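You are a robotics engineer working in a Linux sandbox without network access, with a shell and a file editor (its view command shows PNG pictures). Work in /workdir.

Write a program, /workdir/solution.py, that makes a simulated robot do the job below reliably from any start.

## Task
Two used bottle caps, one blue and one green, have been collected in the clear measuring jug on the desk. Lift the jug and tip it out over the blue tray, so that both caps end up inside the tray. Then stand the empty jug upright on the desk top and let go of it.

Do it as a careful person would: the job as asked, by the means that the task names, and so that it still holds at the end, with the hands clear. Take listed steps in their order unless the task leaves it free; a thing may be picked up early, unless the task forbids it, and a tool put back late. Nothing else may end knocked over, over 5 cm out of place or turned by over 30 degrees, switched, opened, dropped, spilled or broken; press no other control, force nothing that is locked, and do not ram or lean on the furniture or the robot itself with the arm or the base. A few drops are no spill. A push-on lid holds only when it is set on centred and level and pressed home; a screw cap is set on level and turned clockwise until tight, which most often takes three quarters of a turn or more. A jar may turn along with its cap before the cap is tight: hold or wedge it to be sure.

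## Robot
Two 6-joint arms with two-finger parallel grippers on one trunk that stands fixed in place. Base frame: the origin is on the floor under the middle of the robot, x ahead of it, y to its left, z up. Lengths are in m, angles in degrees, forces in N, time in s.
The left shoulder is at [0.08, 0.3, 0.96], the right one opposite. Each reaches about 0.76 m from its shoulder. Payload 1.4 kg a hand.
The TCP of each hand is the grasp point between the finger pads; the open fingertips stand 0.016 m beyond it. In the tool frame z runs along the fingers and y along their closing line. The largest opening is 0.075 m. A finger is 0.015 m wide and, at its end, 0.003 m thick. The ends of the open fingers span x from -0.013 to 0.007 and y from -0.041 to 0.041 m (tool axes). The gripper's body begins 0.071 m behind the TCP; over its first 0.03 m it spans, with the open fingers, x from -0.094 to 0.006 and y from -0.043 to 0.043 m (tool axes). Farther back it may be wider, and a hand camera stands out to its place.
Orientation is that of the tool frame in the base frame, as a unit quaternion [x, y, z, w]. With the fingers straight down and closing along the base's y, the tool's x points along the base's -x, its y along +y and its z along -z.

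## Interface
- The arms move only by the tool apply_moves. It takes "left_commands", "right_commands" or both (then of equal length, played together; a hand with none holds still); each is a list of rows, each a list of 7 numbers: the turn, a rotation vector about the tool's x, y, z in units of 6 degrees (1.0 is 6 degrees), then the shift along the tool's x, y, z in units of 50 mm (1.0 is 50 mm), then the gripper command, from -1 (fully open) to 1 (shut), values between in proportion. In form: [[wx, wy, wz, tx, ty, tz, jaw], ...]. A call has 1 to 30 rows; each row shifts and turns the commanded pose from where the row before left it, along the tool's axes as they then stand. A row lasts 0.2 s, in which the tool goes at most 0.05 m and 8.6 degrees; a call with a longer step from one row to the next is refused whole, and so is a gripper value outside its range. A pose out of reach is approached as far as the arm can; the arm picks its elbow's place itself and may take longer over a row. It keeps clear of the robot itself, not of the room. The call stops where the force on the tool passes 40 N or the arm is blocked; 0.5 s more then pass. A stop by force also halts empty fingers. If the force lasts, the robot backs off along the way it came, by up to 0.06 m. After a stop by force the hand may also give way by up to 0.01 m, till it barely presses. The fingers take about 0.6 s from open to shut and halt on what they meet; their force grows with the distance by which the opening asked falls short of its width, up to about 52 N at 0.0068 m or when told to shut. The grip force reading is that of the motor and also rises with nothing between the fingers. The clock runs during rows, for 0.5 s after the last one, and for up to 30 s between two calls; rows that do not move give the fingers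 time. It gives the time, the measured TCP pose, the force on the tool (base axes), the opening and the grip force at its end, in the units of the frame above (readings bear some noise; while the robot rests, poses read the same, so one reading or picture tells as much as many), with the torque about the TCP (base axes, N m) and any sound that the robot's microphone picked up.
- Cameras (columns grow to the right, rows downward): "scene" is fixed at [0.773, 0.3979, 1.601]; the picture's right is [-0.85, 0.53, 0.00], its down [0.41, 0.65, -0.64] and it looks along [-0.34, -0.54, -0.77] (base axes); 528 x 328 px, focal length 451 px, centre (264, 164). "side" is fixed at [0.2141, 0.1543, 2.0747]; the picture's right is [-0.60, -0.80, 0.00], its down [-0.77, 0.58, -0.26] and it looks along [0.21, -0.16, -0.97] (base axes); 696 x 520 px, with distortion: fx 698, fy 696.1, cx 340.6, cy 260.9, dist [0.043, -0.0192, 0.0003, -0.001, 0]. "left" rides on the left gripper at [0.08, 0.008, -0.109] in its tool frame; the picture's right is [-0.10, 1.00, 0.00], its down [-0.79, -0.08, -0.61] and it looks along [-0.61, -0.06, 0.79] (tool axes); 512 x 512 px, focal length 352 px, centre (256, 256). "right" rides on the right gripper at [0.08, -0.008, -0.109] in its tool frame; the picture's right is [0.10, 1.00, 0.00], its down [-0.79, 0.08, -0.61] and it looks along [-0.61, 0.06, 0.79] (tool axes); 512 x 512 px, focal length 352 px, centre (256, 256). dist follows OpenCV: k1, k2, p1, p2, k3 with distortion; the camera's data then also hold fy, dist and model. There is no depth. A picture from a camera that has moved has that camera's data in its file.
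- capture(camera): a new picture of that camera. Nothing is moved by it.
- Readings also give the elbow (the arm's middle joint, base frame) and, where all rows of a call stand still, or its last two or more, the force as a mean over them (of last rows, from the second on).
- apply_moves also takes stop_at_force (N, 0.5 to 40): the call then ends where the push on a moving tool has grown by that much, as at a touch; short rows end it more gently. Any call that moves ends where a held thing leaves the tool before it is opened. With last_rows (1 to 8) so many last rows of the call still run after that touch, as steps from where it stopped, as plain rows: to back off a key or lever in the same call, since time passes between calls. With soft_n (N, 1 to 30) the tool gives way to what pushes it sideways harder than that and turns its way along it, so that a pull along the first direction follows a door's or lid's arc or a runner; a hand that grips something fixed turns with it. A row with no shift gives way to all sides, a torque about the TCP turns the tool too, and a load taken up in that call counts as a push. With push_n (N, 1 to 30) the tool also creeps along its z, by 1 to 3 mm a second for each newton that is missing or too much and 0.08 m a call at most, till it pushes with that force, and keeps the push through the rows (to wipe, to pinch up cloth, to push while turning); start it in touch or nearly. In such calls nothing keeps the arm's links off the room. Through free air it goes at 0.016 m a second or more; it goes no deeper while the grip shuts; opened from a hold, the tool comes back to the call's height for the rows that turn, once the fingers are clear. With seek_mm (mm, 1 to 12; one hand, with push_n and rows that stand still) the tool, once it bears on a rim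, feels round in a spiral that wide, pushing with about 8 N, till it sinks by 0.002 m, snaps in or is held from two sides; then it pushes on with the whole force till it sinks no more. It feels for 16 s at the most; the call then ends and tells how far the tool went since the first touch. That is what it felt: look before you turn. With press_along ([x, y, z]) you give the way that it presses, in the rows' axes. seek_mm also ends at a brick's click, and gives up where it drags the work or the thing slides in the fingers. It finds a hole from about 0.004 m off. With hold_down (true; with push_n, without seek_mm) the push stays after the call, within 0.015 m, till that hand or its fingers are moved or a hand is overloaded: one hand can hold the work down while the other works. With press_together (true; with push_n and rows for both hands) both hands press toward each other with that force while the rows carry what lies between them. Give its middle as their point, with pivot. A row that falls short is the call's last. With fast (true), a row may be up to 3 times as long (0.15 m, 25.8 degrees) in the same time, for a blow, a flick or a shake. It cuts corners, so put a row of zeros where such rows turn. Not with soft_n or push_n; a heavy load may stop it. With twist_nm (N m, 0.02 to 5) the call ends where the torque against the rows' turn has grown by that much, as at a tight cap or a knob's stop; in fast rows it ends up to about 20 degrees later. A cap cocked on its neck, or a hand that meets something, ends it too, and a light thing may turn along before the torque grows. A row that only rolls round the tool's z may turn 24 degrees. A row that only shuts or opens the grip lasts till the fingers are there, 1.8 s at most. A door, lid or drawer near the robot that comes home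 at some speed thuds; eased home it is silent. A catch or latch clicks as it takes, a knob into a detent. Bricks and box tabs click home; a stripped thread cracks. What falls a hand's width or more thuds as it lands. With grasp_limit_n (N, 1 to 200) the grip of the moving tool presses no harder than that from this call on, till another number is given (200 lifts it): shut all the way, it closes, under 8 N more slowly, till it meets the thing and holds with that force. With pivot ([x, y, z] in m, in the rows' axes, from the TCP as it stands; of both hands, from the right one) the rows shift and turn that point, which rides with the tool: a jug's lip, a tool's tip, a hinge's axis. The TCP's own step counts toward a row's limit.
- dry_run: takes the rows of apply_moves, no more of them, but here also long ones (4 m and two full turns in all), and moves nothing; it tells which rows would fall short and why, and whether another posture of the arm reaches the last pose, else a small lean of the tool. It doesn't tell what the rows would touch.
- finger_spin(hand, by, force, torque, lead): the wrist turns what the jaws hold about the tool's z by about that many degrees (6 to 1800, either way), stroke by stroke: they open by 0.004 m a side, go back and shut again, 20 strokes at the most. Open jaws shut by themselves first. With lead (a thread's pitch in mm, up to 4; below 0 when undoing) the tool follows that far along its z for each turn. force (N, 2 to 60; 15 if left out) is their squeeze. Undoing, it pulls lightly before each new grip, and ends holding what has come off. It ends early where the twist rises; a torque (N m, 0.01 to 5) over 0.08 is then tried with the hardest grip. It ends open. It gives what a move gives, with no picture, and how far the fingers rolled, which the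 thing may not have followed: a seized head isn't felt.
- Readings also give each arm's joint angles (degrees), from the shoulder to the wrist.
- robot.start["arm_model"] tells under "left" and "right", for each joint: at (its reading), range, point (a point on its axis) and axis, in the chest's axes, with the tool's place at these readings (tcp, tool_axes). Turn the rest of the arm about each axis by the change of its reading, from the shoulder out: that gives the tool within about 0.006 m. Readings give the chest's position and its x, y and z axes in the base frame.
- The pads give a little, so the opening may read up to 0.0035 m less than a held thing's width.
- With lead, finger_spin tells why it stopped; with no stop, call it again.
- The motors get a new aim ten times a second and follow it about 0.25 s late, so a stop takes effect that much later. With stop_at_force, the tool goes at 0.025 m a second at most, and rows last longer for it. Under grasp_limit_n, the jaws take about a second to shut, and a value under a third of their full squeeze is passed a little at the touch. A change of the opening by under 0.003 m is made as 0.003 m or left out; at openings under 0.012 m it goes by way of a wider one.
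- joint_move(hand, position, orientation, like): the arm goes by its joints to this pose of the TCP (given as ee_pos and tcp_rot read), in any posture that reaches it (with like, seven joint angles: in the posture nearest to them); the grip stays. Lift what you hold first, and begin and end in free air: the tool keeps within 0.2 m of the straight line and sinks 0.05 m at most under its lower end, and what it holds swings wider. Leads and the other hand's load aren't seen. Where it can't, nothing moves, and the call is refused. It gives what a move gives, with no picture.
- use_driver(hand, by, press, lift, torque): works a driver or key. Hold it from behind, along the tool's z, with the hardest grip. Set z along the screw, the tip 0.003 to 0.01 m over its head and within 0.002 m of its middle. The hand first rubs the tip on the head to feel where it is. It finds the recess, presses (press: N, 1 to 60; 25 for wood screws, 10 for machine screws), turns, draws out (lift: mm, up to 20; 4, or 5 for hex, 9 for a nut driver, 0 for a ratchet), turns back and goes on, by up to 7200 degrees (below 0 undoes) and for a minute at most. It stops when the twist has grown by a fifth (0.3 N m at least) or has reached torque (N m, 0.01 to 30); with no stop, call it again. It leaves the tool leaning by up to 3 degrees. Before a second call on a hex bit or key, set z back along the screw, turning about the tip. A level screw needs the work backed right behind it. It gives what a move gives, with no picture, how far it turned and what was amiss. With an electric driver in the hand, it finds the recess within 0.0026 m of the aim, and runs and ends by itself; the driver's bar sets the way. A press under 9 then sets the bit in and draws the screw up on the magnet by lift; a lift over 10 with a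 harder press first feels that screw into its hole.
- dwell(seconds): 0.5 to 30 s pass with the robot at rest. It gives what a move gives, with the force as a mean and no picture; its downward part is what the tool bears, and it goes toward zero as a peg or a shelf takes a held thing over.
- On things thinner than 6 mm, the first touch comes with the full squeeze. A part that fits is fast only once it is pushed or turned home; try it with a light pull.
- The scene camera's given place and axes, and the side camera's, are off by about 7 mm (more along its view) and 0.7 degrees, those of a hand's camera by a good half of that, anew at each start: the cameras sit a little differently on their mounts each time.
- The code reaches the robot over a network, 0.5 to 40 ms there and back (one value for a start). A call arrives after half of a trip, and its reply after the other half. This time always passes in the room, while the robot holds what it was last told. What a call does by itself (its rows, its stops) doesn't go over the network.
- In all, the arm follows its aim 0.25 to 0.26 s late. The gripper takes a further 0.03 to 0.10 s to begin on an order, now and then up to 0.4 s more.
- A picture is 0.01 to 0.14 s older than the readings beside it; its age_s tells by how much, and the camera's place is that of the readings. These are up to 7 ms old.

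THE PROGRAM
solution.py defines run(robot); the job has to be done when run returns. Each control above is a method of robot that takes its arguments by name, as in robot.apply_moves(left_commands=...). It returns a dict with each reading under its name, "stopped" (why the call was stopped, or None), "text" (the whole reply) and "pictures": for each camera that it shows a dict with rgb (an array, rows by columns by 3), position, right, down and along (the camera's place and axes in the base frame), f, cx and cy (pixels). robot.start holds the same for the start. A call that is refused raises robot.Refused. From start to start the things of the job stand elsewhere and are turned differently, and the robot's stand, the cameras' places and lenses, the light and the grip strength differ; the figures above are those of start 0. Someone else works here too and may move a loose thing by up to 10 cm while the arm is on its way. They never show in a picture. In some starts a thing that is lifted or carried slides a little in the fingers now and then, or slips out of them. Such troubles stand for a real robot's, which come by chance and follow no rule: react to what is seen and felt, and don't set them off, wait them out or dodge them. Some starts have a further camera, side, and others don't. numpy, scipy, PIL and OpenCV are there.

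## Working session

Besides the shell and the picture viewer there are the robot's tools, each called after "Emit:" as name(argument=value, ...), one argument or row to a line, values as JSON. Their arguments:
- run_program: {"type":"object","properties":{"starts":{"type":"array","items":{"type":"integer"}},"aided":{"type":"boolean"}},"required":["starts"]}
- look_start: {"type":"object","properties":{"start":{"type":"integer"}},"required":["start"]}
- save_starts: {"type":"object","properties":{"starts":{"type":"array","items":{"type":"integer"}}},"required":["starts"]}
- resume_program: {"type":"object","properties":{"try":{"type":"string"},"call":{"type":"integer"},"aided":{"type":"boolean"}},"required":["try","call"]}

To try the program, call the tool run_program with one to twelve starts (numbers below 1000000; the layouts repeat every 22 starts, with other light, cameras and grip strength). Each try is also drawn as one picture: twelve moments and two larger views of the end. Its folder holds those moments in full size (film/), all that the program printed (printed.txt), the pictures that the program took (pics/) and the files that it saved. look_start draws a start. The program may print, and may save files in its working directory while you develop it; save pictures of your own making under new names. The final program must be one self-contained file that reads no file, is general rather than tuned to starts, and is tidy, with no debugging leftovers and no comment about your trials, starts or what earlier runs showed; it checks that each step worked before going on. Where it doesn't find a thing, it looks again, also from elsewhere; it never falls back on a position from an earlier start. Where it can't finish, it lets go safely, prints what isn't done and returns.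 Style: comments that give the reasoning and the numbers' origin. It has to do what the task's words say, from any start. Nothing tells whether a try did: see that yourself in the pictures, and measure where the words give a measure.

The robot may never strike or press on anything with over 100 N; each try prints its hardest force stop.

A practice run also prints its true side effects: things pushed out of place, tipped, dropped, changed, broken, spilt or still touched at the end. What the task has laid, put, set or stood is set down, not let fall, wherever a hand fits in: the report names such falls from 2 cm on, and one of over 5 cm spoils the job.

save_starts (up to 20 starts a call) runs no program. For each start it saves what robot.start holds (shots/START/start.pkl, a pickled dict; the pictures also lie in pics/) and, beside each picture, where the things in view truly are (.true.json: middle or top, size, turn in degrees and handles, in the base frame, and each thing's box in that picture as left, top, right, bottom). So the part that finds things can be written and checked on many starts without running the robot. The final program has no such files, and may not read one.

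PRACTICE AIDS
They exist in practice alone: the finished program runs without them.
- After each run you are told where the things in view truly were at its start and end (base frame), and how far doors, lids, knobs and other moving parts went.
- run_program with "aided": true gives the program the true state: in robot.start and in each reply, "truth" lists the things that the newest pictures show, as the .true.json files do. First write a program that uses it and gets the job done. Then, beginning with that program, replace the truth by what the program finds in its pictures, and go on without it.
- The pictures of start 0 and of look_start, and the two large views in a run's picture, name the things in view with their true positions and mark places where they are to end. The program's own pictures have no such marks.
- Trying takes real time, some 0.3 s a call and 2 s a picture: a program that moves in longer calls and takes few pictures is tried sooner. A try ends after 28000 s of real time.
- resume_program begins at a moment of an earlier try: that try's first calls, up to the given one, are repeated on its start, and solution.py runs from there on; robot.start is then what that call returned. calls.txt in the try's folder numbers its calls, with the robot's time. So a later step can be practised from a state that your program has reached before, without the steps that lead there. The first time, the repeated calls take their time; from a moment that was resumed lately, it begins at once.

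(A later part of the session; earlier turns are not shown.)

View /workdir/runs/045_start140/film.png

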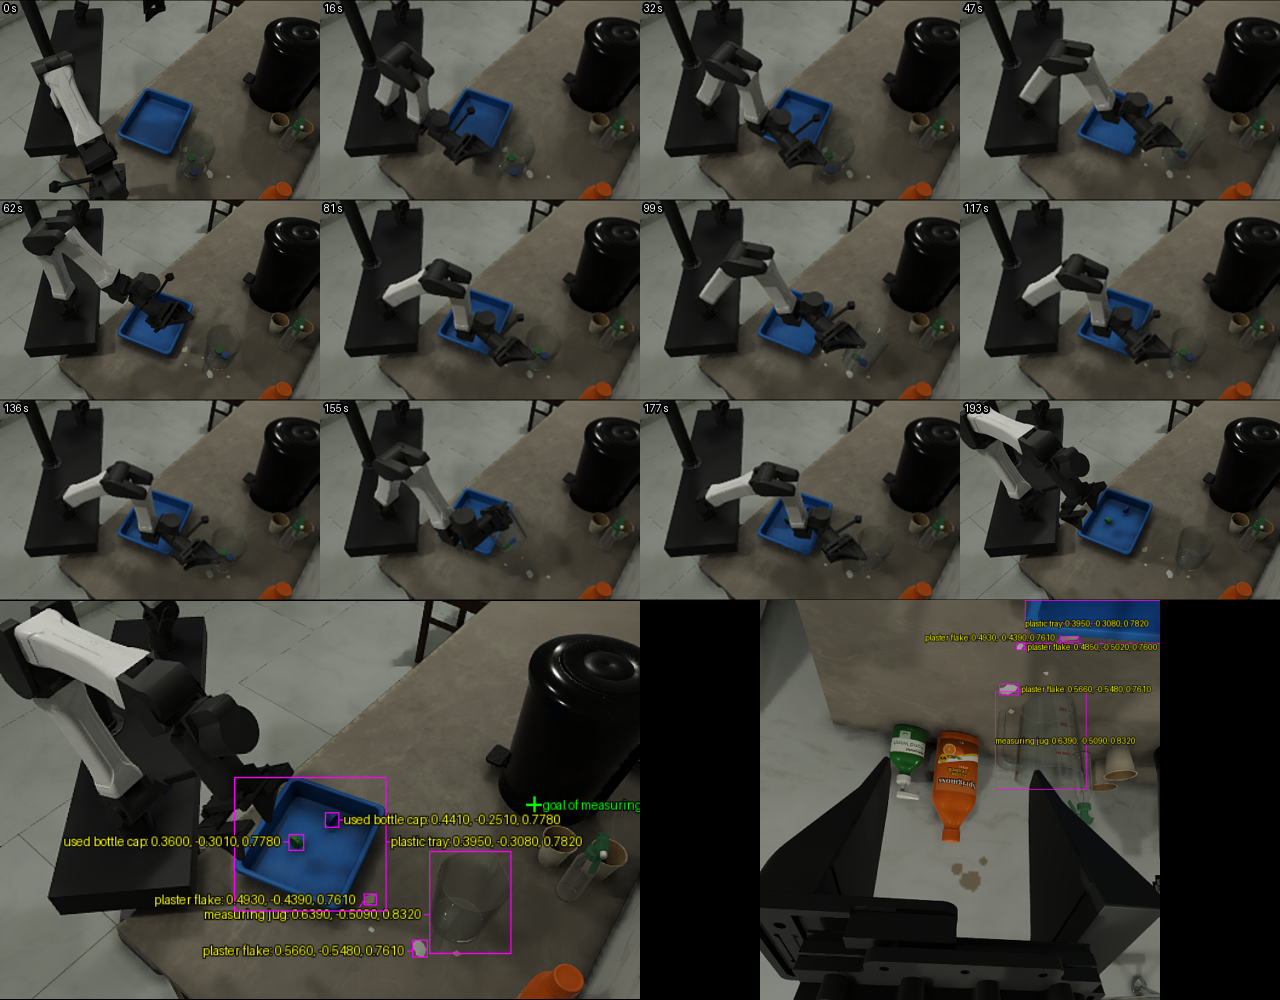

